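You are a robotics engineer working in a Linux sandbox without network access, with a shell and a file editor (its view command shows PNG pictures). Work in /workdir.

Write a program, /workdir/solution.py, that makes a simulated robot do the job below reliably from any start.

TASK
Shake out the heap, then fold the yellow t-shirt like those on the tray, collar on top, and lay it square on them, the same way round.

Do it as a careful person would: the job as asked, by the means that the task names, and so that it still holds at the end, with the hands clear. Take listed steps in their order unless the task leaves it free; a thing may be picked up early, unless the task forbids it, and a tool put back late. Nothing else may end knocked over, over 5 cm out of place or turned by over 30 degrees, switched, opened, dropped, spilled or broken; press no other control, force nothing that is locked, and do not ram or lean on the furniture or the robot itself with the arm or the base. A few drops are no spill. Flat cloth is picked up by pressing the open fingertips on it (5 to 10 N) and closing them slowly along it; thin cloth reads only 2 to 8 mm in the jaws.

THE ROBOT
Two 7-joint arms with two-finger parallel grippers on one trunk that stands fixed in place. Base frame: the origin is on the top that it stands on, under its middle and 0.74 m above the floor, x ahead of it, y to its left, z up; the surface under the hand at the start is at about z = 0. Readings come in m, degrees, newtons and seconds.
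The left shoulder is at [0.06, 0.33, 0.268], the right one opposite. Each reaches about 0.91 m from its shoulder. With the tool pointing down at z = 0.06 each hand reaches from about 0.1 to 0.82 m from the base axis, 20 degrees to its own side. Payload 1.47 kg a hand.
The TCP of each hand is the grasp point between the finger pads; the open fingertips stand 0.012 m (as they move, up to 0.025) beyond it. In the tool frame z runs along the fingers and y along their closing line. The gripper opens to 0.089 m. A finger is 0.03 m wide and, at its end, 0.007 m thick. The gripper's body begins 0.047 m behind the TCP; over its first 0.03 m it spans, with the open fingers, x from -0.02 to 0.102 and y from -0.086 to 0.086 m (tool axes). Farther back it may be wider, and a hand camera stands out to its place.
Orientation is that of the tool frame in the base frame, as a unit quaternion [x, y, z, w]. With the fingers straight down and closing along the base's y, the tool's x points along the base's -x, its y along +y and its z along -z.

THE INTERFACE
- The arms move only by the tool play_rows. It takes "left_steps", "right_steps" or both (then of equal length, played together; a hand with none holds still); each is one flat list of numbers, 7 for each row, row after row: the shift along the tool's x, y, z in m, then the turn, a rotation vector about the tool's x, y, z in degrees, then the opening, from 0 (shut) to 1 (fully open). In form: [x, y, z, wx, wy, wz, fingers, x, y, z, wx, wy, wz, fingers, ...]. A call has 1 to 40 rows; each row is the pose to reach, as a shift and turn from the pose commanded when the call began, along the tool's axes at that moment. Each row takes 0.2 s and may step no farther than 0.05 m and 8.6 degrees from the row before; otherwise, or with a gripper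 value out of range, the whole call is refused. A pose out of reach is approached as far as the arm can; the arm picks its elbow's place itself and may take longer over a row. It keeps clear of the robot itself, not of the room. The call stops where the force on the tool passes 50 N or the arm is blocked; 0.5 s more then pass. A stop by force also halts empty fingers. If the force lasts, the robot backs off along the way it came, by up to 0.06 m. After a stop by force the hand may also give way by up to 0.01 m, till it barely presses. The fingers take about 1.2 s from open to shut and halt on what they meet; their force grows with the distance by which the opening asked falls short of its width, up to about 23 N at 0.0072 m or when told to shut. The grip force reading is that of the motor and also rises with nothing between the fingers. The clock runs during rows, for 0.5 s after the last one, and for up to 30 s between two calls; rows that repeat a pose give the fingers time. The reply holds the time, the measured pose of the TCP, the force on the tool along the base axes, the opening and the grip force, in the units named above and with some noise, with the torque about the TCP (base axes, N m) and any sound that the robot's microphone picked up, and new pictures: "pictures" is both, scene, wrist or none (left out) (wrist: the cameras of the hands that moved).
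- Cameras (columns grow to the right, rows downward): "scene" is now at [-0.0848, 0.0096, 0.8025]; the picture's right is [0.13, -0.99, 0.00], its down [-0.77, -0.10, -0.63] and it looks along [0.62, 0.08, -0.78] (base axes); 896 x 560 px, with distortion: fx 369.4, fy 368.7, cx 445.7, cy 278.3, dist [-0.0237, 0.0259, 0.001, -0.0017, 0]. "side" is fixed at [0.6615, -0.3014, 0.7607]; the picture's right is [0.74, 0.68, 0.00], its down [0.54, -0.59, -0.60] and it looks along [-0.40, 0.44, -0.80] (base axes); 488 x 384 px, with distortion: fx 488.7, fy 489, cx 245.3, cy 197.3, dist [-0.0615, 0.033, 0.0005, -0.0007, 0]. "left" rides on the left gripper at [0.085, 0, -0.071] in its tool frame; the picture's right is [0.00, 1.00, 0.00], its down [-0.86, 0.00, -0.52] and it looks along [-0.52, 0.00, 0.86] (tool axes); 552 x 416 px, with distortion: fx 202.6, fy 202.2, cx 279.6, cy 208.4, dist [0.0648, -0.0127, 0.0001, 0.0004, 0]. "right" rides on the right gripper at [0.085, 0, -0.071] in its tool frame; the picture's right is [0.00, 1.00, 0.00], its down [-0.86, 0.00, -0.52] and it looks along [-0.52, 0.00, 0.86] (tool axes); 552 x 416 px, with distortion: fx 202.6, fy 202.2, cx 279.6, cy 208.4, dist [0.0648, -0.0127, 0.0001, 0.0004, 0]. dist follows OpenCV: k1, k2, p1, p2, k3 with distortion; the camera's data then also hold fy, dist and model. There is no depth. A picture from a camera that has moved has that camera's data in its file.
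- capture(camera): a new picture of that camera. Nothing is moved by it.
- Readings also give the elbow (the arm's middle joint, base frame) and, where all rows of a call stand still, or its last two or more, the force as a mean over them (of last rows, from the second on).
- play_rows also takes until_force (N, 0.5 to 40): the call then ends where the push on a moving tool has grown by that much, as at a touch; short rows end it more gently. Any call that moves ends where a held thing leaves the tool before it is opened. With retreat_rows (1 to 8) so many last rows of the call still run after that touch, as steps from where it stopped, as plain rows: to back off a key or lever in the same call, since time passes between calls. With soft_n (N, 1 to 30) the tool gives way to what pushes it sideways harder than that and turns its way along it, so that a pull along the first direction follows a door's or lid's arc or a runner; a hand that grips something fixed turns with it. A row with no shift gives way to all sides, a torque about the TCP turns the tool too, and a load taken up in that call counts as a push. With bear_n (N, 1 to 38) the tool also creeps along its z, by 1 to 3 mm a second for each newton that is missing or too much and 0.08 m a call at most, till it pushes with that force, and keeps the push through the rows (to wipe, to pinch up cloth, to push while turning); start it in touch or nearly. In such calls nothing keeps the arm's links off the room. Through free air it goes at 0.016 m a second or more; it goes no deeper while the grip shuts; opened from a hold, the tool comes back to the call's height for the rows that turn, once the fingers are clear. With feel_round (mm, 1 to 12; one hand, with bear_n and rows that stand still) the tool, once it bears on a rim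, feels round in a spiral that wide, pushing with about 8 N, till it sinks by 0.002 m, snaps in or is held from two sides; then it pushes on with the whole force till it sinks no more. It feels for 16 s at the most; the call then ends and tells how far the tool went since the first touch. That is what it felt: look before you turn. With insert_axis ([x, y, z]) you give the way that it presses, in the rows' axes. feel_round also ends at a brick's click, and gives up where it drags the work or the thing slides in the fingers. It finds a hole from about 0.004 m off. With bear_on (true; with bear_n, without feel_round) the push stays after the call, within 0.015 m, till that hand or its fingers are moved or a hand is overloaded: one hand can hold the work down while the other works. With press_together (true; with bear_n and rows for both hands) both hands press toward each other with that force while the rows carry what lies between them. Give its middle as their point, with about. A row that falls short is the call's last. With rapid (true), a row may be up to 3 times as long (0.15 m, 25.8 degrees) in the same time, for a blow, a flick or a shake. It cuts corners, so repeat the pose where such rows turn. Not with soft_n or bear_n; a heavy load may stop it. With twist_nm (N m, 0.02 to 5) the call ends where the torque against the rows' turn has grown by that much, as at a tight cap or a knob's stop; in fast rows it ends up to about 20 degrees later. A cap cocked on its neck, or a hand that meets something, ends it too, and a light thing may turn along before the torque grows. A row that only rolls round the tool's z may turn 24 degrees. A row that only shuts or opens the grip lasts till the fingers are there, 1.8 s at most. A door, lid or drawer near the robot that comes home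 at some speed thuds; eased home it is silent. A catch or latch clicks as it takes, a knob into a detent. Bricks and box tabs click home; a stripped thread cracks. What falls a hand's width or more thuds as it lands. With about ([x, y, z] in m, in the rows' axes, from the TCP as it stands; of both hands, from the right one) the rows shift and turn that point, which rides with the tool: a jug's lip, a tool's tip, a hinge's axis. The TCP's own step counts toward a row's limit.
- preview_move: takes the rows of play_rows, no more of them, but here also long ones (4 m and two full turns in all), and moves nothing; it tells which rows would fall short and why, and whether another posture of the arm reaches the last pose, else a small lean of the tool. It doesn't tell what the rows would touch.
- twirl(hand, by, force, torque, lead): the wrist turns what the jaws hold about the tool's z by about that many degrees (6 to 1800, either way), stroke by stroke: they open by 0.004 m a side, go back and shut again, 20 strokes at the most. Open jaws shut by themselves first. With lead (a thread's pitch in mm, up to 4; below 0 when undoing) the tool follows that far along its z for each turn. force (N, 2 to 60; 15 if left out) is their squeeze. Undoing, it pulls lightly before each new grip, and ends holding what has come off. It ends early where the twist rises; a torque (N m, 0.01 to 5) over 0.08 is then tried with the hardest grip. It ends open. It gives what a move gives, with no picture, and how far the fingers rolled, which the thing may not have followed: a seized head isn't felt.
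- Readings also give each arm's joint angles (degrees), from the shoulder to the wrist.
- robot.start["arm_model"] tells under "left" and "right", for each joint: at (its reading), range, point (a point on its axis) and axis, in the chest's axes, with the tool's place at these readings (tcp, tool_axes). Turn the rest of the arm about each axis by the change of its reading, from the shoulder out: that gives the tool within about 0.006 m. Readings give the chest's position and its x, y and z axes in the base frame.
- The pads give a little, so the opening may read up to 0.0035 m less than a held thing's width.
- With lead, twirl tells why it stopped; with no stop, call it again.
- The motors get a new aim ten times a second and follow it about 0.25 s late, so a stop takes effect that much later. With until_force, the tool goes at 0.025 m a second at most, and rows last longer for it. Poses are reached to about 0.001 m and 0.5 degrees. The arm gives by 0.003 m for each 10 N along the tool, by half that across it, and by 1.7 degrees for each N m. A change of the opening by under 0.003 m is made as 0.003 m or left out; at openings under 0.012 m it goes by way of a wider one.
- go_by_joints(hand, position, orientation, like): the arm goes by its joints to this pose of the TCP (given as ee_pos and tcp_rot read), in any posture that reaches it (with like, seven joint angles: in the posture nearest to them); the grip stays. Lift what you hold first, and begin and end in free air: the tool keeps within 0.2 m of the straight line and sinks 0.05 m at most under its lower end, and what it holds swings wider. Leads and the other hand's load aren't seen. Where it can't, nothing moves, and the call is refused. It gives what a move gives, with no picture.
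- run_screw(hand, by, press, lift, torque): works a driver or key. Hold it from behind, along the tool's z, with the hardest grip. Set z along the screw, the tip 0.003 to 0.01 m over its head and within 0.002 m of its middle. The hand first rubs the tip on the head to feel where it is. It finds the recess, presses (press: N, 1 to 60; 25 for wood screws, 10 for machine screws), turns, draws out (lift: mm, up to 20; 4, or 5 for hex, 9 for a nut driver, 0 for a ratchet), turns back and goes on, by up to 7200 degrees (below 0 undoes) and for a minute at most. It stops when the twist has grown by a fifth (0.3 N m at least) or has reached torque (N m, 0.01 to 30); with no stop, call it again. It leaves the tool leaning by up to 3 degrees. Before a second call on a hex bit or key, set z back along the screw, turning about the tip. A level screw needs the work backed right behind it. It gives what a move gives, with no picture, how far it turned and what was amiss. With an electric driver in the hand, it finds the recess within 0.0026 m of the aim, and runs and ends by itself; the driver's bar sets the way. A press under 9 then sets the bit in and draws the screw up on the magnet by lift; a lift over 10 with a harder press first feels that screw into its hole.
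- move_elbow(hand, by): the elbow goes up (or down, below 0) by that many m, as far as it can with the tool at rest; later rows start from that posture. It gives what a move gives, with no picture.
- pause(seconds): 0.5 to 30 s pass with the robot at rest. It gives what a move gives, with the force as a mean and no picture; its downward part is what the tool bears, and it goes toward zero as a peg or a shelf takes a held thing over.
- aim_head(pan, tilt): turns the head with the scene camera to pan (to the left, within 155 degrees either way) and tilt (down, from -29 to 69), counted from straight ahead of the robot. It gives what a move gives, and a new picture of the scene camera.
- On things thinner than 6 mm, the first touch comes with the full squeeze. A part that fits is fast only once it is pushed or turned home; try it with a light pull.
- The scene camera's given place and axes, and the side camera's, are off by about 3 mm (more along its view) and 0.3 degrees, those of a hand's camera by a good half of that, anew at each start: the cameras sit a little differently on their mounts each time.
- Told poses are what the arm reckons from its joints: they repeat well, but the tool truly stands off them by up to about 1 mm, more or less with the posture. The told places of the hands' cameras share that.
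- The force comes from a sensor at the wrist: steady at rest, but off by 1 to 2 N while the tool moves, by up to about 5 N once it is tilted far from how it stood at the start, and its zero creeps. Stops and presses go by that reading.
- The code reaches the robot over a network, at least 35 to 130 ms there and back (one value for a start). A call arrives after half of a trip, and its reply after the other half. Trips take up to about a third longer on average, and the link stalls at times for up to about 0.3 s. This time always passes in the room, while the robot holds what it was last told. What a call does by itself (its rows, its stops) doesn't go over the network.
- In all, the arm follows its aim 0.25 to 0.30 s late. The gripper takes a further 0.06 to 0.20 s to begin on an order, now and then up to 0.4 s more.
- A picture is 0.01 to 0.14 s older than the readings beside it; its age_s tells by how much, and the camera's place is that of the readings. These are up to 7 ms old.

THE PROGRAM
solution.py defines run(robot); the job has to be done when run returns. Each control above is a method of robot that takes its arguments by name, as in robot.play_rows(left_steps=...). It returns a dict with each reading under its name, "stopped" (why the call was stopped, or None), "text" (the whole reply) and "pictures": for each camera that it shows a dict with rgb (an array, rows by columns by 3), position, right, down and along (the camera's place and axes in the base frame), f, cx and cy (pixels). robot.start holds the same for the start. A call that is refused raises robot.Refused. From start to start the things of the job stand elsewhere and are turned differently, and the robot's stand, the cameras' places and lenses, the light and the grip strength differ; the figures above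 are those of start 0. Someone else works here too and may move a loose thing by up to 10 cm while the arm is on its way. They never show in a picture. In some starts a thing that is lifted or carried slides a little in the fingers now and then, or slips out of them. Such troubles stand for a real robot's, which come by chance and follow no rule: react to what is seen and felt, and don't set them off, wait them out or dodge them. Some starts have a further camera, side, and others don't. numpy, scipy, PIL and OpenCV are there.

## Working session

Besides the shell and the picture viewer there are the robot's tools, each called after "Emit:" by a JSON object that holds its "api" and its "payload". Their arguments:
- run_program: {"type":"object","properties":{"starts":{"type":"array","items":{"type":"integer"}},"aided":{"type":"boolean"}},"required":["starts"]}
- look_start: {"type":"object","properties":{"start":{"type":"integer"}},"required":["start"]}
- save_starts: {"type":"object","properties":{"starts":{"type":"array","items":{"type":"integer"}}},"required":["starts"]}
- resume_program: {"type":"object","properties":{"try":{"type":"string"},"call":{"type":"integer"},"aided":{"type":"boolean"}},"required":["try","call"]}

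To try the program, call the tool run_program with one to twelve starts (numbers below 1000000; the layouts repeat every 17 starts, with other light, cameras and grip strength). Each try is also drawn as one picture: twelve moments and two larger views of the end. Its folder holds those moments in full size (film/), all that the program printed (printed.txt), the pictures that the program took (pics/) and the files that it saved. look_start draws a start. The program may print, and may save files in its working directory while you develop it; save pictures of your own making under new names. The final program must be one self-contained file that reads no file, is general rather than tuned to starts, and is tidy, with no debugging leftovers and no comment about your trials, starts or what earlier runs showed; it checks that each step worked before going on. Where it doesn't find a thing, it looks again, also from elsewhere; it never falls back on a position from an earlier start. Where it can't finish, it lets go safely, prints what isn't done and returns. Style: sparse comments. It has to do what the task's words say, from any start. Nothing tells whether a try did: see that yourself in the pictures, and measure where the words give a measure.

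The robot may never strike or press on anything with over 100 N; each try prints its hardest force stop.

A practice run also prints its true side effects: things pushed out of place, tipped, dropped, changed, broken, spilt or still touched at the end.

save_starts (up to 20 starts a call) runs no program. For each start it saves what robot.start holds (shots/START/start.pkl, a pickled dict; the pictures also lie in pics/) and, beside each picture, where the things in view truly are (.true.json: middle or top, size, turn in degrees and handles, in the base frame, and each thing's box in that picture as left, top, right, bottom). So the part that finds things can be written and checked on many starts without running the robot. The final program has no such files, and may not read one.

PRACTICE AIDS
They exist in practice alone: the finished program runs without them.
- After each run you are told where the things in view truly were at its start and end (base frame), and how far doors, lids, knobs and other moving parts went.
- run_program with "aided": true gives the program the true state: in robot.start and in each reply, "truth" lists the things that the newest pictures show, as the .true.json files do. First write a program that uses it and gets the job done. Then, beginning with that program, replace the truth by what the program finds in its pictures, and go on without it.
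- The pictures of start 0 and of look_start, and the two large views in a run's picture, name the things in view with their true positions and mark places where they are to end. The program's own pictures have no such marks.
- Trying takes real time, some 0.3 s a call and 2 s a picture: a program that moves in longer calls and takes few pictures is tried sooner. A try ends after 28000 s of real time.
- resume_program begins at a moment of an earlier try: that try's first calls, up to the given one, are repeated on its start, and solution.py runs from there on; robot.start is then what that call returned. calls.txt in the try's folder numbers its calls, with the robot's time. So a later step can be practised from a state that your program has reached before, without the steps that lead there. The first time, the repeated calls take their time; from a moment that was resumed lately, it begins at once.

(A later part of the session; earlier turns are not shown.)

```bash
cd /workdir && sed -n 1,480p solution.py
```

```text
"""Shake out a t-shirt, fold it like those on the tray and lay it on them."""
import collections
import contextlib
import itertools

import cv2
import numpy as np
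from scipy import ndimage, optimize
from scipy.spatial.transform import Rotation

HANDS = ("left", "right")
OTHER = {"left": "right", "right": "left"}
SIDE = {"left": 1, "right": -1}
UP = np.array([0.0, 0.0, 1.0])
INFEASIBLE = 200


class Setback(Exception):
    """A step did not work out; the shirt has to be looked at anew."""


class Missed(Setback):
    """The shirt was not taken up, so it still has the shape that it had."""


class Hopeless(Exception):
    """The job cannot be finished."""


def norm(v):
    return np.linalg.norm(v, axis=-1)


def dot(a, b):
    return (a * b).sum(-1)


def unit(v):
    return v / np.maximum(norm(v), 1e-9)[..., None]


def heading(degrees):
    return np.stack([np.cos(np.radians(degrees)), np.sin(np.radians(degrees))], -1)


def bearing(v):
    return np.degrees(np.arctan2(v[..., 1], v[..., 0]))


def wrap(degrees):
    return (degrees + 180) % 360 - 180


def at(xy, z):
    xy = np.asarray(xy, float)[..., :2]
    return np.concatenate([xy, np.broadcast_to(z, xy.shape[:-1])[..., None]], -1)


def turned(points, degrees):
    c, s = heading(degrees)
    return np.asarray(points) @ np.array([[c, s], [-s, c]])


def short_of(value, limit):
    return np.maximum(limit - value, 0)


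def segment_distance(points, a, b):
    t = np.clip(dot(points - a, b - a) / dot(b - a, b - a), 0, 1)
    return norm(points - a - t[..., None] * (b - a))


# ---------------------------------------------------------------- pictures

def project(picture, points):
    """Pixel columns and rows of base-frame points; far outside for those not in view."""
    rays = points - picture["position"]
    depth = rays @ picture["along"]
    x, y = (rays @ picture[axis] / np.maximum(depth, 1e-3) for axis in ("right", "down"))
    k1, k2, p1, p2, k3 = picture.get("dist", [0] * 5)
    r2 = x * x + y * y
    radial = np.polyval([k3, k2, k1, 1], np.minimum(r2, 3.5))
    pixels = np.stack([(x * radial + 2 * p1 * x * y + p2 * (r2 + 2 * x * x)) * picture["f"] + picture["cx"],
                       (y * radial + p1 * (r2 + 2 * y * y) + 2 * p2 * x * y) * picture.get("fy", picture["f"])
                       + picture["cy"]], -1)
    return np.where(((depth > 0.01) & (r2 < 3.5))[..., None], pixels, -1e4).astype(np.float32)


def sample(image, pixels):
    """Values of an image at an array of pixels, not a number outside it."""
    return cv2.remap(image, pixels.astype(np.float32), None, cv2.INTER_LINEAR, borderValue=[np.nan] * 3)


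def colours(picture):
    """Logarithms of red over green, of blue over green, and of the brightness."""
    red, green, blue = cv2.split(np.log(cv2.GaussianBlur(picture["rgb"].astype(np.float32), (0, 0), 0.7) + 4))
    return cv2.merge([red - green, blue - green, green])


def find_table_edge(picture, facings, depths):
    """How clear the straight edge is at which the wood ends, its bearing and its distance."""
    tints = colours(picture)
    warmth = cv2.GaussianBlur(tints[..., 0] - tints[..., 1], (0, 0), 1.0)
    depths, sideways = np.arange(*depths, 0.004), np.arange(-1.1, 1.1, 0.01)

    def edge(facing):
        points = depths[:, None, None] * heading(facing) + sideways[:, None] * heading(facing - 90)
        s = sample(warmth, project(picture, at(points, 0)))
        step = np.minimum(s[:-6] - s[6:], 2 * np.minimum(s[2:-4] - s[4:-2], 0.15))
        clarity = np.nan_to_num(np.clip(step, -0.1, 0.3)).sum(1) * 0.01
        return clarity.max(), facing, depths[3 + clarity.argmax()]

    rough = max(map(edge, facings))[1]
    return max(map(edge, rough + np.arange(-1.5, 1.6, 0.25)))


class View:
    """A picture redrawn as if seen from straight above, for things at a given height."""

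    def __init__(self, picture, centre, half, height, cell=0.002):
        self.picture, self.height, self.cell = picture, height, cell
        self.origin = np.asarray(centre[:2], float) - half
        count = int(2 * half / cell)
        self.points = self.origin + cell * np.stack(np.meshgrid(np.arange(count), np.arange(count)), -1)
        tints = colours(picture)
        redness, blueness = tints[..., 0], tints[..., 1]
        wood = blueness[(redness > 0.14) & (blueness > -0.6) & (blueness < -0.1)]
        limit = (np.median(wood) if wood.size > 500 else -0.29) - 0.33
        self.tints = sample(tints, project(picture, at(self.points, height)))
        redness, blueness, brightness = cv2.split(self.tints)
        self.yellow = (blueness < limit) & (redness > -0.05) & (redness < 0.85) & (brightness > 3)
        self.wood = (np.abs(blueness - limit - 0.33) < 0.15) & (redness > 0.12)

    def pixels(self, points):
        return (points - self.origin) / self.cell

    def values(self, image, points):
        return sample(image.astype(np.float32), self.pixels(points).reshape(-1, points.shape[-2], 2)).reshape(
            points.shape[:-1] + image.shape[2:])

    def covered(self, corners):
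        """What a convex body with these corners hides."""
        eye = np.asarray(self.picture["position"])
        shadow = eye + (corners - eye) * (eye[2] - self.height) / (eye[2] - corners[:, 2:])
        mask = np.zeros(self.yellow.shape, np.uint8)
        return cv2.fillConvexPoly(mask, cv2.convexHull(self.pixels(shadow[:, :2]).round().astype(np.int32)), 1) > 0

    def blobs(self, ignore=False, least=0.004):
        """Masks of the yellow things, largest first."""
        mask = ndimage.binary_opening(self.yellow & ~np.asarray(ignore), np.ones((3, 3)))
        labels, count = ndimage.label(ndimage.binary_fill_holes(ndimage.binary_closing(mask, iterations=2)))
        areas = np.bincount(labels.ravel(), minlength=count + 1)[1:] * self.cell ** 2
        return [labels == k + 1 for k in np.argsort(-areas) if areas[k] > least]


FLAGS = np.array([[0.002, 0.056], [-0.001, 0.028], [-0.003, 0], [-0.001, -0.028], [0.002, -0.056]])
FLAG_TINTS = np.array([[0.6, 0.6, -0.6], [-0.3, 1.0, -0.6], [-0.22, 0.95, 0.2], [-0.45, 0.45, -0.25], [0.6, 0.6, -0.6]])


def find_bunting(view, mask):
    """The place of the print's row of flags, pointing to the collar, and how well each flag is seen."""
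    tints = np.nan_to_num(view.tints - np.nanmedian(view.tints[mask], axis=0))
    tints[..., 2] -= cv2.medianBlur(np.clip(tints[..., 2] * 60 + 128, 0, 255).astype(np.uint8), 21) / 60 - 128 / 60
    inside = ndimage.binary_erosion(mask, iterations=2)
    likeness = []
    for tint in FLAG_TINTS:
        amount = tints @ tint / (tint @ tint)
        stray = norm(tints - amount[..., None] * tint) / norm(tint)
        likeness.append(cv2.GaussianBlur((np.clip(amount - 1.5 * stray, 0, 0.6) * inside).astype(np.float32), (0, 0), 1.5))

    def score(places):
        flags = placed(FLAGS, places)
        return np.hstack([np.sqrt(np.nan_to_num(view.values(image, flags[:, k:k + 1])) / 0.45)
                          for k, image in enumerate(likeness)])

    seeds = [(view.points[point], k) for k, image in enumerate(likeness[:4]) for point in strongest(image)]
    places = np.array([np.r_[point - turned(FLAGS[k], angle), angle] for point, k in seeds for angle in range(0, 360, 5)])
    best = places[score(places).mean(1).argmax()]
    places = best + np.array(list(itertools.product(*[np.linspace(-0.005, 0.005, 11)] * 2, range(-5, 6))))
    scores = score(places).mean(1)
    best = places[scores > scores.max() - 0.01].mean(0)
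    return best, score(best[None])[0]


def strongest(image, count=3):
    peaks = np.argwhere(image == ndimage.maximum_filter(image, 7))
    return [tuple(peak) for peak in peaks[np.argsort(-image[tuple(peaks.T)])[:count]]]


def creasing(view, bunting):
    """Strain of the dark lines that run across a folded shirt, below its print or beside it."""
    x, y = np.mgrid[-0.124:0.06:0.002, -0.09:0.091:0.002]
    light = view.values(cv2.GaussianBlur(np.nan_to_num(view.tints[..., 2]), (0, 0), 1.5), placed(np.dstack([x, y]), bunting))
    lines = cv2.morphologyEx(light, cv2.MORPH_BLACKHAT, np.ones((11, 1), np.uint8))
    below = np.percentile(lines[(np.abs(x + 0.099) < 0.02) & (np.abs(y) < 0.06)], 97)
    beside = max(lines[12:-5, side * y[0] > 0.072].mean(1).max() for side in (1, -1))
    return max(below / 0.11, beside / 0.09)


def find_tray(picture, guess, reach=0.03):
    """The place of the tray's rim near a guess, and how clearly it stands out from the wood."""
    view = View(picture, guess, 0.25, 0.011, 0.001)
    paleness = cv2.GaussianBlur(np.clip(view.tints[..., 2], 3.3, None) - 2 * view.tints[..., 0], (0, 0), 0.8)
    paleness[view.yellow] = np.nan
    run, ones = np.linspace(-0.92, 0.92, 24), np.ones(24)
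    edges = np.array([np.c_[ones, run], np.c_[-ones, run], np.c_[run, ones], np.c_[run, -ones]]).reshape(-1, 2)
    inner, outer = (edges * (TRAY_HALF + margin) for margin in (-0.0025, 0.0025))
    best = np.asarray(guess, float)
    for shift, turn in ((reach, 260 * reach), (0.004, 1.5)):
        places = best + np.array(list(itertools.product(*[np.linspace(-shift, shift, 17)] * 2, np.linspace(-turn, turn, 13))))
        steps = view.values(paleness, placed(inner, places)) - view.values(paleness, placed(outer, places))
        scores = np.nan_to_num(np.tanh(steps / 0.45)).reshape(len(places), 4, -1).mean(-1)
        k = (scores.sum(1) - 4 * norm(places[:, :2] - best[:2])).argmax()
        best, sides = places[k], scores[k]
    return best, sides


def well_seen(sides):
    return min(sides[:2].max(), sides[2:].max()) > 0.4


# ---------------------------------------------------------------- arm model

UPPER_ARM, FOREARM = (0.293, 0.0525), (0.3425, 0.0775)
WRIST_BACK, WRIST_OUT = 0.247, 0.076
LINK_RADII = np.array([0.058, 0.056, 0.056, 0.058, 0.055, 0.052, 0.044, 0.044, 0.047, 0.047,
                       0.046, 0.044, 0.044, 0.03, 0.03, 0.026, 0.028, 0.016])
PASSING_RADII = LINK_RADII + 0.03 * (np.arange(len(LINK_RADII)) < 5)
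HAND_LINKS, ROLLING_LINKS = slice(10, None), slice(13, 17)
TIP = 0.024
LENS = np.array([0.085, 0, -0.071])
LEANS = np.vstack([[0, 0]] + [size * heading(np.arange(n) * 360 / n) for size, n in ((12, 8), (24, 12), (36, 12))])


def tool_frames(yaw, lean):
    """Tool axes (columns) for a camera bearing and a level vector by which the fingers lean."""
    lean = np.asarray(lean, float)
    yaw = np.broadcast_to(yaw, lean.shape[:-1])
    x = at(heading(yaw), 0)
    upright = np.stack([x, np.cross(-UP, x), np.broadcast_to(-UP, x.shape)], -1)
    tip = Rotation.from_rotvec(np.cross(-UP, at(lean, 0)).reshape(-1, 3), degrees=True)
    return tip.as_matrix().reshape(upright.shape) @ upright


class Posture:
    """Elbow-up postures of one arm for any number of tool poses."""

    def __init__(self, hand, shoulder, tcp, axes):
        x, y, z = axes[..., 0], axes[..., 1], axes[..., 2]
        upper, fore = np.hypot(*UPPER_ARM), np.hypot(*FOREARM)
        upper_kink, fore_kink = np.arctan2(*UPPER_ARM[::-1]), np.arctan2(*FOREARM[::-1])
        back = tcp - WRIST_BACK * z
        forearm = unit(at(tcp - shoulder, 0))
        for _ in range(6):
            out = unit(forearm - dot(forearm, z)[..., None] * z)
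            wrist = back - WRIST_OUT * out
            reach = wrist - shoulder
            ahead = unit(at(reach, 0))
            span = np.clip(norm(reach), 0.08, upper + fore - 1e-3)
            inner = np.arccos((upper ** 2 + fore ** 2 - span ** 2) / (2 * upper * fore))
            pitch = np.arctan2(norm(reach[..., :2]), reach[..., 2]) - np.arccos(
                (upper ** 2 + span ** 2 - fore ** 2) / (2 * upper * span))

            def along(angle):
                return np.sin(angle)[..., None] * ahead + np.cos(angle)[..., None] * UP

            fore_pitch = pitch + np.pi - inner + fore_kink
            forearm = along(fore_pitch)
        elbow = shoulder + upper * along(pitch)
        across = np.cross(UP, ahead)
        hinge = np.cross(out, z)
        mirror = -SIDE[hand]
        self.joints = np.stack([
            mirror * bearing(ahead), np.degrees(pitch - upper_kink), 0 * pitch,
            np.degrees(fore_pitch - pitch + upper_kink),
            mirror * np.degrees(np.arctan2(dot(np.cross(across, hinge), forearm), dot(across, hinge))),
            np.degrees(np.arccos(np.clip(dot(forearm, z), -1, 1))),
            mirror * np.degrees(np.arctan2(dot(np.cross(out, x), z), dot(out, x)))], -1)
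        self.spare = upper + fore - norm(reach)
        self.radius = np.where(dot(ahead, tcp - shoulder) > 0, 1, -1) * norm(reach[..., :2])
        outward = SIDE[hand] * across
        self.links = np.stack([
            shoulder - 0.065 * outward, shoulder + 0.13 * along(pitch - upper_kink) - 0.025 * outward,
            shoulder + 0.22 * along(pitch - upper_kink), elbow, elbow + 0.065 * outward,
            wrist - 0.28 * forearm + 0.03 * outward, wrist - 0.19 * forearm, wrist - 0.11 * forearm,
            wrist - 0.04 * forearm - 0.035 * SIDE[hand] * hinge, wrist,
            back, tcp - 0.185 * z, tcp - 0.125 * z, tcp - 0.07 * z + 0.03 * y, tcp - 0.07 * z - 0.03 * y,
            tcp + 0.09 * x - 0.08 * z, tcp - 0.05 * x - 0.125 * z, tcp], -2)


# ---------------------------------------------------------------- room

RAIL_DEPTH, RAIL_BOTTOM = 0.085, 0.375
HEAD_POST = np.array([[0, 0, 0], [-0.085, 0, 0.8]])
TRAY_HALF = np.array([0.15, 0.1225])
MAP_ORIGIN = np.array([-0.3, -0.9, 0])


def strain(value, comfortable, limit):
    """0 while the value is comfortable, 1 at its limit."""
    return np.maximum((value - comfortable) / (limit - comfortable), 0)


def worst(*strains):
    return np.max(np.broadcast_arrays(*strains), axis=0)


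def price(strains):
    return strains ** 2 + INFEASIBLE * (strains > 1)


def local(points, places):
    """Table points in the frame of one or many places (x, y, bearing)."""
    places = places[..., None, :] if places.ndim > 1 else places
    shifts = points[..., :2] - places[..., :2]
    return np.stack([dot(shifts, heading(places[..., 2] + turn)) for turn in (0, 90)], -1)


def placed(points, places):
    """Points given in the frame of one or many places, on the table."""
    ahead = heading(places[..., None, 2])
    points = np.asarray(points, float)
    return places[..., None, :2] + points[..., :1] * ahead + points[..., 1:2] * ahead[..., ::-1] * [-1, 1]


def carried(place, before, after):
    """Where a place goes as the frame that it lies in moves."""
    return np.r_[placed([local(place, before)], after)[0], place[2] + after[2] - before[2]]


def is_near(place, other, distance, turn):
    return norm(place[:2] - other[:2]) < distance and abs(wrap(place[2] - other[2])) < turn


def patch(back, front, half_width):
    """Points that cover a rectangle."""
    along = np.linspace(back, front, int((front - back) / 0.05) + 2)
    across = np.linspace(-half_width, half_width, int(half_width / 0.025) + 2)
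    return np.array(list(itertools.product(along, across)))


TRAY_CORNERS = TRAY_HALF * np.array(list(itertools.product((-1, 1), repeat=2)))
TRAY_AREA = patch(-TRAY_HALF[0], *TRAY_HALF)
TRAY_EDGE = TRAY_AREA[np.isclose(np.abs(TRAY_AREA), TRAY_HALF).any(1)]


def box_distance(points, place, half):
    over = np.abs(local(points, place)) - half
    return norm(np.maximum(over, 0)) + np.minimum(over.max(-1), 0)


class Room:
    """The walls, the robot's own fixed parts and the tray."""

    def __init__(self, shoulders, facing, depth):
        self.shoulders, self.facing, self.depth = shoulders, facing, depth
        self.normal, self.rightward = heading(facing), heading(facing - 90)
        self.left_end = shoulders["left"][:2] @ self.rightward - 0.08
        self.right_end, self.front = 0.8, depth - 0.7
        self.tray = None
        self.tables = {}
        self.blind_spots = None

    def azimuth(self, hand, points):
        return bearing(points[..., :2] - self.shoulders[hand][:2])

    def crowding(self, points, tray=True):
        """Strain of table points that something is to lie on."""
        sideways = points @ self.rightward
        gaps = [self.depth - points @ self.normal, self.right_end - sideways, sideways - self.left_end + 0.02,
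                norm(points - [0.015, 0]) - 0.07, points @ self.normal - self.front]
        gaps += [norm(points - shoulder[:2]) - 0.075 for shoulder in self.shoulders.values()]
        if tray and self.tray is not None:
            gaps.append(box_distance(points, self.tray, TRAY_HALF) - 0.01)
        return strain(np.min(gaps, axis=0), 0.03, 0)

    def note_blind_spots(self, eye, poses):
        """Maps what the arms in these poses hide from the head."""
        balls = [([0.045, 0, 0.09], 0.04)]
        for hand, shoulder in self.shoulders.items():
            balls += zip(self.posture(hand, poses[hand]).links, LINK_RADII + 0.01)
            balls += [(shoulder * [1, 1, share], 0.07) for share in (0.3, 0.7, 1)]
        points = at(MAP_ORIGIN[:2] + 0.02 * np.moveaxis(np.indices((56, 72)), 0, -1), 0)
        gaps = [segment_distance(np.array(centre), eye, points) - radius for centre, radius in balls]
        self.blind_spots = 1.0 * (np.min(gaps, axis=0) < 0)

    def hidden(self, points):
        index = np.moveaxis((points - MAP_ORIGIN[:2]) / 0.02, -1, 0)
        return ndimage.map_coordinates(self.blind_spots, index, order=1, mode="nearest")

    def posture(self, hand, poses):
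        axes = tool_frames(poses[..., 3], poses[..., 4:])
        return Posture(hand, self.shoulders[hand], poses[..., :3] - TIP * axes[..., 2], axes)

    def clearance(self, hand, links, any_roll=False):
        to_wall = self.depth - links[..., :2] @ self.normal
        gaps = np.min([
            to_wall, np.hypot(np.maximum(to_wall - RAIL_DEPTH, 0), short_of(links[..., 2], RAIL_BOTTOM)),
            self.right_end - links[..., :2] @ self.rightward, segment_distance(links, *HEAD_POST) - 0.05,
            norm(links - [0.045, 0, 0.09]) - 0.045], axis=0)
        grip = links[..., HAND_LINKS, :]
        own = [segment_distance(grip, at(s, 0), s) - (0.08 if name == hand else 0.12) for name, s in self.shoulders.items()]
        own += [norm(grip - links[..., k:k + 1, :]) - LINK_RADII[k] for k in range(3)]
        gaps[..., HAND_LINKS] = np.minimum(gaps[..., HAND_LINKS], np.min(own, axis=0))
        gaps -= LINK_RADII
        if any_roll:
            gaps[..., ROLLING_LINKS] = 1
        return gaps.min(-1)

    def arm_strain(self, hand, posture, any_roll=False):
        joints = posture.joints
        return worst(
            strain(self.clearance(hand, posture.links, any_roll), 0.04, 0.012), strain(posture.spare, 0.04, 0.012),
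            strain(posture.radius, 0.12, 0.05), strain(np.abs(joints[..., 0]), 140, 165),
            strain(joints[..., 1], -80, -105), strain(joints[..., 3], 160, 175),
            strain(np.abs(joints[..., 4]), 70, 120), strain(joints[..., 5], 28, 12),
            0 if any_roll else strain(np.abs(joints[..., 6]), 120, 150))

    def effort(self, hand, tips):
        """A quick estimate of what it costs a hand to be at these points."""
        cell = np.array([0.04, 0.04, 0.15])
        if hand not in self.tables:
            grid = MAP_ORIGIN + cell * np.moveaxis(np.indices((28, 36, 5)), 0, -1)
            best = np.full(grid.shape[:-1], 4.0)
            near = norm(grid - self.shoulders[hand]) < 0.9
            poses = np.zeros((near.sum(), len(LEANS), 6))
            poses[..., :3], poses[..., 4:] = grid[near][:, None], LEANS
            cost = self.arm_strain(hand, self.posture(hand, poses), True) ** 2 + (norm(LEANS) / 45) ** 2
            cost += (grid[near][:, None, 2] == 0) * (0.4 * (norm(LEANS) > 13) + 4 * (norm(LEANS) > 25))
            best[near] = np.minimum(cost.min(-1), 4)
            self.tables[hand] = best + strain(norm((grid - self.shoulders[OTHER[hand]])[..., :2]), 0.33, 0.15) ** 2
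        index = np.moveaxis((tips - MAP_ORIGIN) / cell, -1, 0)
        return ndimage.map_coordinates(self.tables[hand], index, order=1, mode="nearest")


# ---------------------------------------------------------------- planning

# A pose is the fingertips' x, y, z, the bearing of the hand's camera and the lean of the fingers.
# A waypoint adds how far the planner may change that lean, along and across the camera's bearing.
FIXED, ON_TABLE, SLIGHT, MODEST, FREE = (0, 0), (25, 0), (13, 13), (25, 25), (37, 37)
COARSE, FINE = (0.09, 25), (0.04, 12)
CORNER_SHIFT = 0.00045  # m per degree: a leaning finger pinches with its lower corner


def waypoints(tips, yaw, leeway, lean=(0, 0)):
    tips = np.atleast_2d(tips)
    way = np.zeros((len(tips), 8))
    way[:, :3], way[:, 3], way[:, 4:6], way[:, 6:] = tips, yaw, lean, leeway
    return way


def staying(pose, count=1):
    return np.tile(np.r_[pose[:6], FIXED], (count, 1))


def subdivided(ways, step, turn):
    """The hands' ways in equally many short steps, and where their original points went."""
    changes = [np.diff(way, axis=0) for way in ways.values()]
    counts = np.max([np.maximum(norm(d[:, :3]) / step, (np.abs(d[:, 3]) + norm(d[:, 4:6])) / turn)
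                     for d in changes], axis=0)
    marks = np.r_[0, np.cumsum(np.maximum(np.ceil(counts), 1))].astype(int)
    steps = np.arange(marks[-1] + 1)
    return {hand: np.stack([np.interp(steps, marks, column) for column in way.T], -1)
            for hand, way in ways.items()}, marks


class Choices:
    """The leans that one hand may take at each of its waypoints, with their prices."""

    def __init__(self, room, hand, way, penalty):
        allowed = (np.abs(LEANS) <= way[:, None, 6:] + 1e-6).all(-1)
        point, lean = np.nonzero(allowed)
        poses = way[point, :6]
        poses[:, 4:] += placed(LEANS, at(0 * way[:, :2], way[:, 3]))[point, lean]
        pinching = way[point, 6] > way[point, 7]
        poses[pinching, :2] += CORNER_SHIFT * poses[pinching, 4:]
        posture = room.posture(hand, poses)
        cost = price(room.arm_strain(hand, posture)) + (norm(LEANS[lean]) / np.where(pinching, 14, 45)) ** np.where(pinching, 3, 2)
        self.poses, self.links, self.rolls, self.cost = [], [], [], []
        for k in range(len(way)):
```

```bash
cd /workdir && sed -n 480,960p solution.py
```

```text
        for k in range(len(way)):
            here = np.flatnonzero(point == k)
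            here = here[cost[here] < cost[here].min() + INFEASIBLE / 2]
            self.poses.append(poses[here])
            self.links.append(posture.links[here].astype(np.float32))
            self.rolls.append(posture.joints[here, 6])
            self.cost.append(cost[here])
        self.cost[0] += penalty
        self.least = sum(c.min() for c in self.cost)

    def changes(self, k):
        swing = norm(self.poses[k - 1][:, None, 4:] - self.poses[k][:, 4:])
        through_stop = np.abs(self.rolls[k - 1][:, None] - self.rolls[k]) > 150
        return (swing / 35) ** 2 + 2 * (swing > 26) + INFEASIBLE * through_stop


def arm_gap(left, right):
    """Least distance between the arms for each pair of their postures."""
    reach = [norm(links - links[:1]).max(0) + PASSING_RADII for links in (left, right)]
    a, b = np.nonzero(norm(left[0][:, None] - right[0]) - reach[0][:, None] - reach[1] < 0.07)
    if not len(a):
        return np.ones((len(left), len(right)))
    p, q = left[:, a].transpose(1, 0, 2), right[:, b].transpose(1, 0, 2)
    squares = dot(p, p)[:, :, None] + dot(q, q)[:, None] - 2 * p @ q.transpose(0, 2, 1)
    return (np.sqrt(np.abs(squares)) - (PASSING_RADII[a] + PASSING_RADII[b]).astype(np.float32)[:, None, None]).min(0)


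def brushing(room, poses):
    """Price of the arms coming closer between their waypoints than they are at both ends."""
    ways, _ = subdivided(poses, 0.015, 5)
    left, right = (room.posture(hand, ways[hand]).links for hand in HANDS)
    gaps = (norm(left[:, :, None] - right[:, None]) - PASSING_RADII[:, None] - PASSING_RADII).min((1, 2))
    return 800 * short_of(gaps.min(), min(0.03, gaps[0], gaps[-1])) + INFEASIBLE * (gaps.min() < 0.003)


def best_leans(left, right, berth):
    """The cheapest poses of both hands along their ways, by dynamic programming."""
    total, trail = 0, []
    for k in range(len(left.cost)):
        if k:
            by_left = total[:, None, :] + left.changes(k)[:, :, None]
            by_right = by_left.min(0)[:, :, None] + right.changes(k)
            trail.append((by_left.argmin(0), by_right.argmin(1)))
            total = by_right.min(1)
        near = strain(arm_gap(left.links[k], right.links[k]), berth, 0.008)
        total = total + left.cost[k][:, None] + right.cost[k] + price(near)
    picks = [np.unravel_index(total.argmin(), total.shape)]
    for from_left, from_right in reversed(trail):
        i, j = picks[0]
        picks.insert(0, (from_left[i, from_right[i, j]], from_right[i, j]))
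    return total.min(), {hand: np.array([poses[pick[n]] for poses, pick in zip(choices.poses, picks)])
                         for n, (hand, choices) in enumerate(zip(HANDS, (left, right)))}


class Plan:
    """Poses for both hands; each may be rolled by any of the given angles, the first two preferred."""

    def __init__(self, room, ways, rolls=None, reluctance=3, spacing=COARSE, berth=0.035):
        ways, self.marks = subdivided(ways, *spacing)
        options = [[Choices(room, hand, ways[hand] + np.eye(8)[3] * roll, reluctance * (n > 1))
                    for n, roll in enumerate((rolls or {}).get(hand, [0]))] for hand in HANDS]
        self.cost, self.poses = np.inf, None
        for left, right in sorted(itertools.product(*options), key=lambda pair: pair[0].least + pair[1].least):
            if left.least + right.least < min(self.cost, np.inf if self.poses is None else INFEASIBLE):
                cost, poses = best_leans(left, right, berth)
                cost += brushing(room, poses) if cost < self.cost else 0
                if cost < self.cost:
                    self.cost, self.poses = cost, poses
        self.feasible = self.cost < INFEASIBLE

    def pose(self, hand, key):
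        return self.poses[hand][self.marks[key]]

    def leg(self, first, last, hands):
        return {hand: self.poses[hand][self.marks[first] + 1:self.marks[last] + 1] for hand in hands}


def travel_way(room, hand, start, goal, height):
    """Eight waypoints through free air: up, across and down, never winding the wrist through its stop."""
    share = np.linspace(0, 1, 6)[:, None]
    ends = np.array([start[:3], goal[:3]])
    if np.allclose(start, goal):
        return staying(start, 8)
    if norm(ends[0, :2] - ends[1, :2]) > 0.04:
        ends[:, 2] = np.maximum(ends[:, 2], height)
    tips = ends[0] + share * (ends[1] - ends[0])
    base, azimuths = room.shoulders[hand][:2], room.azimuth(hand, ends)
    if abs(azimuths[1] - azimuths[0]) > 60:
        radii = norm(ends[:, :2] - base)
        tips[:, :2] = base + (radii[0] + share * np.diff(radii)) * heading(azimuths[0] + share[:, 0] * np.diff(azimuths))
        tips[1:-1, :2] -= short_of(room.depth - tips[1:-1, :2] @ room.normal, 0.16)[:, None] * room.normal
    rolls = wrap(np.array([start[3], goal[3]]) - azimuths)
    way = waypoints(np.vstack([start[:3], tips, goal[:3]]), 0, FREE)
    way[:, 3] = room.azimuth(hand, way) + rolls[0] + np.array([0, 0, 0.1, 0.37, 0.63, 0.9, 1, 1]) * np.diff(rolls)
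    way[:2, 4:], way[-2:, 4:] = np.r_[start[4:6], FIXED], np.r_[goal[4:6], FIXED]
    way[1, 6:] = way[-2, 6:] = SLIGHT
    return way


def plan_travel(room, starts, goals):
    """Both hands at once where that is easy, else one after the other; lower only if the rail is in the way."""
    def plan(ways):
        return Plan(room, ways, spacing=FINE, berth=0.07)

    plans = []
    for height in (0.15, 0.1):
        ways = {hand: travel_way(room, hand, starts[hand], goals.get(hand, starts[hand]), height) for hand in HANDS}
        plans.append(plan(ways))
        for first in HANDS if len(goals) == 2 and plans[-1].cost > 3 else ():
            second = OTHER[first]
            plans.append(plan({first: np.vstack([ways[first], staying(ways[first][-1], 7)]),
                               second: np.vstack([staying(ways[second][0], 7), ways[second]])}))
        if any(plan.feasible for plan in plans):
            break
    return min(plans, key=lambda plan: plan.cost)


def viewing_pose(room, rest, points):
    """The hand, and its pose, whose camera sees all these points from as straight above as it can."""
    centre = points.mean(0)
    poses = np.array([np.r_[centre[:2] + turned(shift, yaw), height, yaw, lean] for yaw, height, shift, lean in itertools.product(
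        range(0, 360, 20), (0.27, 0.33, 0.39), 0.06 * np.mgrid[-1:3, -2:3].reshape(2, -1).T, LEANS[[0, 1, 3, 5, 7]])])
    axes = tool_frames(poses[:, 3], poses[:, 4:])
    lens = poses[:, :3] + axes @ (LENS - TIP * UP)
    x, y, z = np.moveaxis((points - lens[:, None]) @ axes, -1, 0)
    cut_off = worst(strain(-x / z, 0.7, 0.85), strain(x / z, 0.12, 0.22), strain(np.abs(y) / (0.86 * z - 0.52 * x), 0.95, 1.2))
    quality = 6 * cut_off.max(-1) + (norm(lens[:, :2] - centre[:2]) / 0.2) ** 2 + 3 * poses[:, 2] + norm(poses[:, 4:]) / 40
    costs = []
    for hand in HANDS:
        posture, other = room.posture(hand, poses), room.posture(OTHER[hand], rest[OTHER[hand]][None])
        near = strain(arm_gap(posture.links, other.links)[:, 0], 0.06, 0.015)
        costs.append(quality + 2 * price(room.arm_strain(hand, posture)) + price(near) + strain(np.abs(posture.joints[:, 6]), 45, 135))
    which, k = np.unravel_index(np.argmin(costs), np.shape(costs))
    return HANDS[which], poses[k]


# ---------------------------------------------------------------- moving

EMPTY_JAWS = 0.0012


class Arms:
    """Plays planned poses on the robot and checks that they are reached."""

    def __init__(self, robot, room):
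        self.robot, self.room, self.reading = robot, room, robot.start
        self.opening = {hand: 1.0 for hand in HANDS}
        self.rest = {hand: self.resting_pose(hand) for hand in HANDS}

    def resting_pose(self, hand):
        """Drawn in above the table, as far out of the head's view as the walls allow."""
        azimuths = SIDE[hand] * np.arange(10, -60, -5)
        tips = at(self.room.shoulders[hand][:2] + 0.21 * heading(azimuths), 0.28)
        poses = waypoints(tips, azimuths, FIXED)[:, :6]
        cost = price(self.room.arm_strain(hand, self.room.posture(hand, poses))) + 0.02 * np.arange(len(poses))
        return poses[cost.argmin()]

    def frame(self, hand):
        return np.array(self.reading[hand + "_ee_pos"], float), Rotation.from_quat(self.reading[hand + "_tcp_rot"])

    def pose(self, hand):
        tcp, rotation = self.frame(hand)
        x, _, z = rotation.as_matrix().T
        lean = unit(z[:2]) * np.degrees(np.arccos(np.clip(-z[2], -1, 1)))
        along = tool_frames(0, lean).T @ x
        return np.r_[tcp + TIP * z, -bearing(along), lean]

    def poses(self):
        return {hand: self.pose(hand) for hand in HANDS}

    def holds(self, hand, thinnest=EMPTY_JAWS):
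        return self.reading[hand + "_gripper_width"] > thinnest

    def check_hold(self, hands):
        if not all(self.holds(hand) for hand in hands):
            raise Setback("the cloth is not in the fingers")

    def play(self, poses, step=0.045, linger=0, **options):
        """Goes through these poses; tells whether something stopped the hands."""
        ways = {}
        for hand, way in poses.items():
            way = np.vstack([self.pose(hand), np.atleast_2d(way)[:, :6]])
            way[0, 3] = way[1, 3] + wrap(way[0, 3] - way[1, 3])
            ways[hand] = way
        ways, _ = subdivided(ways, step, min(8, 300 * step))
        ways = {hand: np.vstack([way[1:]] + [way[-1:]] * linger) for hand, way in ways.items()}
        for first in range(0, len(next(iter(ways.values()))), 40):
            part = {hand: way[first:first + 40] for hand, way in ways.items()}
            self.call(self.robot.play_rows, **{hand + "_steps": self.rows(hand, way) for hand, way in part.items()},
                      **options)
            if "until_force" in options and self.reading["stopped"]:
                return True
            for hand, way in part.items():
                miss = self.pose(hand) - way[-1]
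                if "bear_n" not in options and (norm(miss[:3]) > 0.025 or abs(wrap(miss[3])) + norm(miss[4:]) > 15):
                    raise Setback(f"the {hand} hand did not get where it should")
        return False

    def rows(self, hand, way):
        tcp, rotation = self.frame(hand)
        axes = tool_frames(way[:, 3], way[:, 4:])
        shifts = rotation.inv().apply(way[:, :3] - TIP * axes[..., 2] - tcp)
        turns = (rotation.inv() * Rotation.from_matrix(axes)).as_rotvec(degrees=True)
        return np.c_[shifts, turns, np.broadcast_to(self.opening[hand], len(way))].ravel().tolist()

    def call(self, control, **arguments):
        try:
            self.reading = control(**arguments)
        except self.robot.Refused as refusal:
            raise Setback(f"a move was refused ({refusal})")

    def still_rows(self, openings, **options):
        steps = [value for opening in openings for value in [0.0] * 6 + [float(opening)]]
        self.call(self.robot.play_rows, **{hand + "_steps": steps for hand in options.pop("hands")}, **options)

    def set_opening(self, hands, opening):
        self.opening.update({hand: opening for hand in hands})
        self.still_rows([opening], hands=hands)

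    def pinch(self, hands):
        """Presses the open fingertips on the cloth and closes them slowly along it."""
        opening = self.opening[hands[0]]
        self.opening.update({hand: 0.0 for hand in hands})
        self.still_rows([opening] * 3 + [opening / 2, 0], hands=hands, bear_n=7)

    def pinch_again(self, hand, pose, opening):
        self.set_opening([hand], 0.2)
        self.play({hand: raised(pose, 0.02)})
        self.set_opening([hand], opening)
        self.play({hand: pose})
        self.pinch([hand])

    def drift(self, hand):
        return np.abs(self.room.posture(hand, self.pose(hand)).joints - self.reading[hand + "_joint angles"]).max()

    def settle(self, hand, tolerance=14):
        """Brings the arm back to its elbow-up posture, from which it drifts as it moves."""
        pose, joints = self.pose(hand), np.abs(self.reading[hand + "_joint angles"])
        if self.drift(hand) > tolerance and (joints[2] < 80 or joints[1] < 25):
            with contextlib.suppress(Setback):
                self.by_joints(hand, pose)
        if self.drift(hand) > 80:
            # A shoulder that has turned over is unwound with the upper arm upright, where the hand swings least.
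            azimuth = -40 * SIDE[hand]
            upright = np.r_[self.room.shoulders[hand][:2] + 0.4 * heading(azimuth), 0.22, azimuth, 0, 0]
            if self.glide({hand: upright}, only_if_clear=True):
                self.by_joints(hand, upright)
                self.glide({hand: pose})
            self.by_joints(hand, pose)

    def by_joints(self, hand, pose):
        axes = tool_frames(pose[3], pose[4:])
        self.call(self.robot.go_by_joints, hand=hand, position=(pose[:3] - TIP * axes[:, 2]).tolist(),
                  orientation=Rotation.from_matrix(axes).as_quat().tolist(), like=self.room.posture(hand, pose).joints.tolist())

    def glide(self, goals, only_if_clear=False, retries=2):
        plan = plan_travel(self.room, self.poses(), goals)
        try:
            if plan.feasible or not only_if_clear:
                self.play({hand: plan.poses[hand][1:] for hand in goals})
        except Setback:
            if self.reading["stopped"] or not retries:
                raise
            return self.glide(goals, only_if_clear, retries - 1)
        return plan.feasible

    def travel(self, goals, opening=None):
        if opening is not None:
            self.opening.update({hand: opening for hand in goals})
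        for hand in goals:
            if self.pose(hand)[2] > 0.06:
                self.settle(hand, 24)
        self.glide(goals)
        for hand in goals:
            self.settle(hand)

    def approach(self, goals, opening):
        """Travels only by a way that is clear, if need be from the resting poses."""
        self.make_way(goals)
        if plan_travel(self.room, self.poses(), goals).cost > 12:
            self.park()
        if plan_travel(self.room, self.poses(), goals).feasible:
            with contextlib.suppress(Setback):
                return self.travel(goals, opening)
        raise Missed("the hands found no clear way")

    def resting(self, hand):
        return norm(self.pose(hand)[:3] - self.rest[hand][:3]) < 0.02

    def park(self, hands=HANDS):
        goals = {hand: self.rest[hand] for hand in hands if not self.resting(hand)}
        if goals:
            self.travel(goals)

    def make_way(self, hands):
        if not all(hand in hands or self.resting(hand) for hand in HANDS):
            self.park()

    def draw_in(self):
        """From any posture: first away from the walls, then into the resting posture."""
        for hand in HANDS:
            pose, rest = self.pose(hand), self.rest[hand]
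            with contextlib.suppress(Setback):
                self.play({hand: np.r_[rest[:2] + 0.03 * heading(rest[3] - SIDE[hand] * 45), rest[2:3], pose[3:]]})
            with contextlib.suppress(Setback):
                self.by_joints(hand, rest)

    def set_down(self, hand):
        """Lays what one hand holds on a free part of the table."""
        spots = places_on_table(self.room)[::24]
        tight = self.room.crowding(placed(patch(-0.15, 0.15, 0.15), spots)).mean(-1)
        spot = spots[(4 * tight + sum(self.room.effort(h, at(spots, 0.1)) for h in HANDS)).argmin()]
        pose = np.r_[spot[:2], 0.4, self.room.azimuth(hand, spot), 0, 0]
        plan = Plan(self.room, {hand: waypoints([pose[:3], at(spot, 0.08)], pose[3], FREE),
                                OTHER[hand]: staying(self.pose(OTHER[hand]), 2)})
        self.travel({hand: plan.pose(hand, 0)})
        self.play(plan.leg(0, 1, [hand]))

    def withdraw(self):
        """Sets down whatever the hands hold and parks them."""
        carrier = next((hand for hand in HANDS if self.opening[hand] == 0 and self.holds(hand)), None)
        if carrier:
            with contextlib.suppress(Setback):
                self.set_opening([OTHER[carrier]], 0.6)
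                self.park([OTHER[carrier]])
                self.set_down(carrier)
        try:
            self.set_opening(HANDS, 0.6)
            self.park()
        except Setback:
            self.draw_in()

    def shake(self, hands):
        """Briskly where the arms have room to overshoot, else gently."""
        strokes = {hand: np.array([raised(self.pose(hand), -0.12), self.pose(hand)]) for hand in hands}
        gap = min(self.room.clearance(hand, self.room.posture(hand, np.linspace(*stroke, 4)).links).min()
                  for hand, stroke in strokes.items())
        if gap > 0.012:
            options = {"step": 0.14, "rapid": True} if gap > 0.03 else {}
            self.play({hand: np.tile(stroke, (3 if options else 1, 1)) for hand, stroke in strokes.items()}, linger=3, **options)

    def stretch(self, widest):
        """Draws the hands apart till the cloth between them is taut; gives their distance."""
        def apart(gap):
            poses = self.poses()
            line = poses["left"][:3] - poses["right"][:3]
            return {hand: pose + np.r_[SIDE[hand] * unit(line) * (gap - norm(line)) / 2, 0, 0, 0]
                    for hand, pose in poses.items()}

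        if self.gap() < widest and self.play(apart(widest), step=0.02, until_force=2.5):
            self.play(apart(self.gap() - 0.01))
        return self.gap()

    def gap(self):
        return norm(self.pose("left")[:3] - self.pose("right")[:3])


def raised(pose, height):
    return pose + np.eye(6)[2] * height


# ---------------------------------------------------------------- carrying cloth

HOVER, PINCH, HANG = 0, 1, 7
PINCH_OPENING, WIDE_PINCH = 0.42, 0.6


def crossing(left, right):
    """Price of two hands standing behind each other, or on each other's side."""
    behind = strain(unit(left - right)[..., 1], 0.6, -0.35)
    return price(behind) + 2 * behind ** 2


def pair_effort(room, points):
    """What it costs to pinch these pairs of table points, with whichever hand suits each."""
    return np.min([room.effort("left", at(points[..., k, :], 0)) + room.effort("right", at(points[..., 1 - k, :], 0))
                   + crossing(points[..., k, :], points[..., 1 - k, :]) for k in (0, 1)], axis=0)


def places_on_table(room):
    deep, wide, angle = np.meshgrid(room.depth - np.arange(0.03, 0.7, 0.02), np.arange(room.left_end, room.right_end, 0.04),
                                    room.facing + np.arange(-180, 180, 15), indexing="ij")
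    centres = deep.reshape(-1, 1) * room.normal + wide.reshape(-1, 1) * room.rightward
    return at(centres, angle.ravel())[room.crowding(centres, tray=False) < 1]


def pinching_way(point, height, yaw=0):
    return np.vstack([waypoints(at(point, height + 0.07), yaw, MODEST), waypoints(at(point, height), yaw, ON_TABLE)])


class Carry:
    """Pinching the cloth at one or two points, letting it hang, and laying it down at a place.

    The profile lists distances ahead of that place and heights; ahead is the bearing, on the cloth
    as it lies now, that is to point the way the hands move as they lay it.
    """

    def __init__(self, points, closings, ahead, profile, footprint, gap=None, height=0.008, rise=0.6, leeway=FREE,
                 on_tray=False, pace=0.045, leaves_flap=False, opening=PINCH_OPENING, reluctance=3, thinnest=EMPTY_JAWS):
        self.points, self.closings, self.ahead = np.atleast_2d(points), closings, ahead
        self.profile, self.footprint = np.array(profile, float), footprint
        self.height, self.rise, self.leeway, self.on_tray, self.pace = height, rise, leeway, on_tray, pace
        self.leaves_flap, self.opening, self.reluctance, self.thinnest = leaves_flap, opening, reluctance, thinnest
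        self.span = norm(self.points[0] - self.points[-1])
        self.gap = self.span if gap is None else gap
        self.start = np.r_[self.points.mean(0), ahead]
        self.sides = np.sign(local(self.points, self.start)[:, 1]) * (len(self.points) - 1)
        self.assignments = [HANDS, HANDS[::-1]] if len(self.points) == 2 else [(hand,) for hand in HANDS]

    def laying_tips(self, n, places, gap):
        across = np.full(len(self.profile), self.sides[n] * gap / 2)
        return at(placed(np.c_[self.profile[:, 0], across], places), self.profile[:, 1])

    def laying_way(self, n, place, gap):
        tips = self.laying_tips(n, place, gap)
        way = waypoints(np.vstack([tips, tips[-1] + 0.07 * UP]), 0, self.leeway)
        way[-2:, 6:] = np.minimum(self.leeway, MODEST)
        return way

    def with_yaw(self, room, hand, way, yaw, turns):
        """Two hands turn with the cloth between them; a single one just keeps its wrist still."""
        if len(self.points) == 1:
            turns = room.azimuth(hand, way) - room.azimuth(hand, way[0])
        way[:, 3] = yaw + turns
        return way

    def plan(self, room, rest, hands, place):
        share = np.linspace(0, 1, HANG - PINCH)
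        turns = wrap(place[2] - self.ahead) * np.clip((share - self.rise / 2) / (1 - self.rise / 2), 0, 1)
        hang = placed([[self.profile[0, 0], 0]], place)[0]
        middles = at(self.start[:2] + share[:, None] * (hang - self.start[:2]), self.ahead + turns)
        heights = np.interp(share, [0, self.rise], [self.height + 0.09, self.profile[0, 1]])
        lifted = placed(np.outer(self.sides, [0, min(self.span, self.gap) / 2]), middles)
        to_wall = room.depth - (lifted @ room.normal).max(-1)
        lifted -= (short_of(to_wall, 0.125) * np.interp(share, [0, 0.2, 0.8, 1], [0.4, 1, 1, 0]))[:, None, None] * room.normal
        ways = {}
        for n, hand in enumerate(hands):
            way = np.vstack([pinching_way(self.points[n], self.height), waypoints(at(lifted[:, n], heights), 0, self.leeway),
                             self.laying_way(n, place, self.gap)])
            ways[hand] = self.with_yaw(room, hand, way, 90, np.r_[0, 0, turns, [turns[-1]] * (len(self.profile) + 1)])
        rolls = {hand: np.add.outer(self.closings[n], [0, 180]).ravel() for n, hand in enumerate(hands)}
        return Plan(room, {hand: ways.get(hand, staying(rest[hand], len(way))) for hand in HANDS}, rolls, self.reluctance)

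    def plan_laying(self, room, poses, hands, place):
        gap = min(norm(poses[hands[0]][:3] - poses[hands[-1]][:3]), self.gap + 0.01)
        ways = {hand: staying(pose, len(self.profile) + 2) for hand, pose in poses.items()}
        for n, hand in enumerate(hands):
            ways[hand][1:] = self.laying_way(n, place, gap)
            self.with_yaw(room, hand, ways[hand], poses[hand][3], 0)
        return Plan(room, ways)

    def estimates(self, room, hands, places):
        tips = {hand: self.laying_tips(n, places, self.gap) for n, hand in enumerate(hands)}
        cost = sum(room.effort(hand, tips[hand]).max(-1) + room.effort(hand, at(self.points[n:n + 1], 0))
                   for n, hand in enumerate(hands))
        if len(hands) == 2:
            cost += crossing(tips["left"][:, -1], tips["right"][:, -1]) + (wrap(places[:, 2] - self.ahead) / 100) ** 2
            cost += crossing(*(self.points[hands.index(hand)] for hand in HANDS))
        return cost + 0.5 * norm(places[:, :2] - self.start[:2])

    def choose(self, room, rest, places, extra=0, follow_up=None, tries=24):
        """The hands, the place and the plan that suit best, or None."""
        extra = extra + np.zeros(len(places))
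        kept = (extra < 4) & (np.abs(wrap(places[:, 2] - self.ahead)) < (110 if len(self.points) == 2 else 181))
        places, extra = places[kept], extra[kept]
        if not len(places):
            return None
        costs = np.array([self.estimates(room, hands, places) + extra for hands in self.assignments])
        kept = costs.min(0) < costs.min() + 8
        places, costs = places[kept], costs[:, kept]
        covered = placed(self.footprint, places)
        costs += price(room.crowding(covered, not self.on_tray).max(-1)) + 25 * room.hidden(covered).mean(-1)
        found = []
        for _ in range(tries):
            which, k = np.unravel_index(costs.argmin(), costs.shape)
            if costs[which, k] >= INFEASIBLE or len(found) == 3:
                break
            hands, place = self.assignments[which], places[k]
            plan = self.plan(room, rest, hands, place)
            later = INFEASIBLE if not plan.feasible else follow_up(place) if follow_up else 0
            if later < INFEASIBLE:
```

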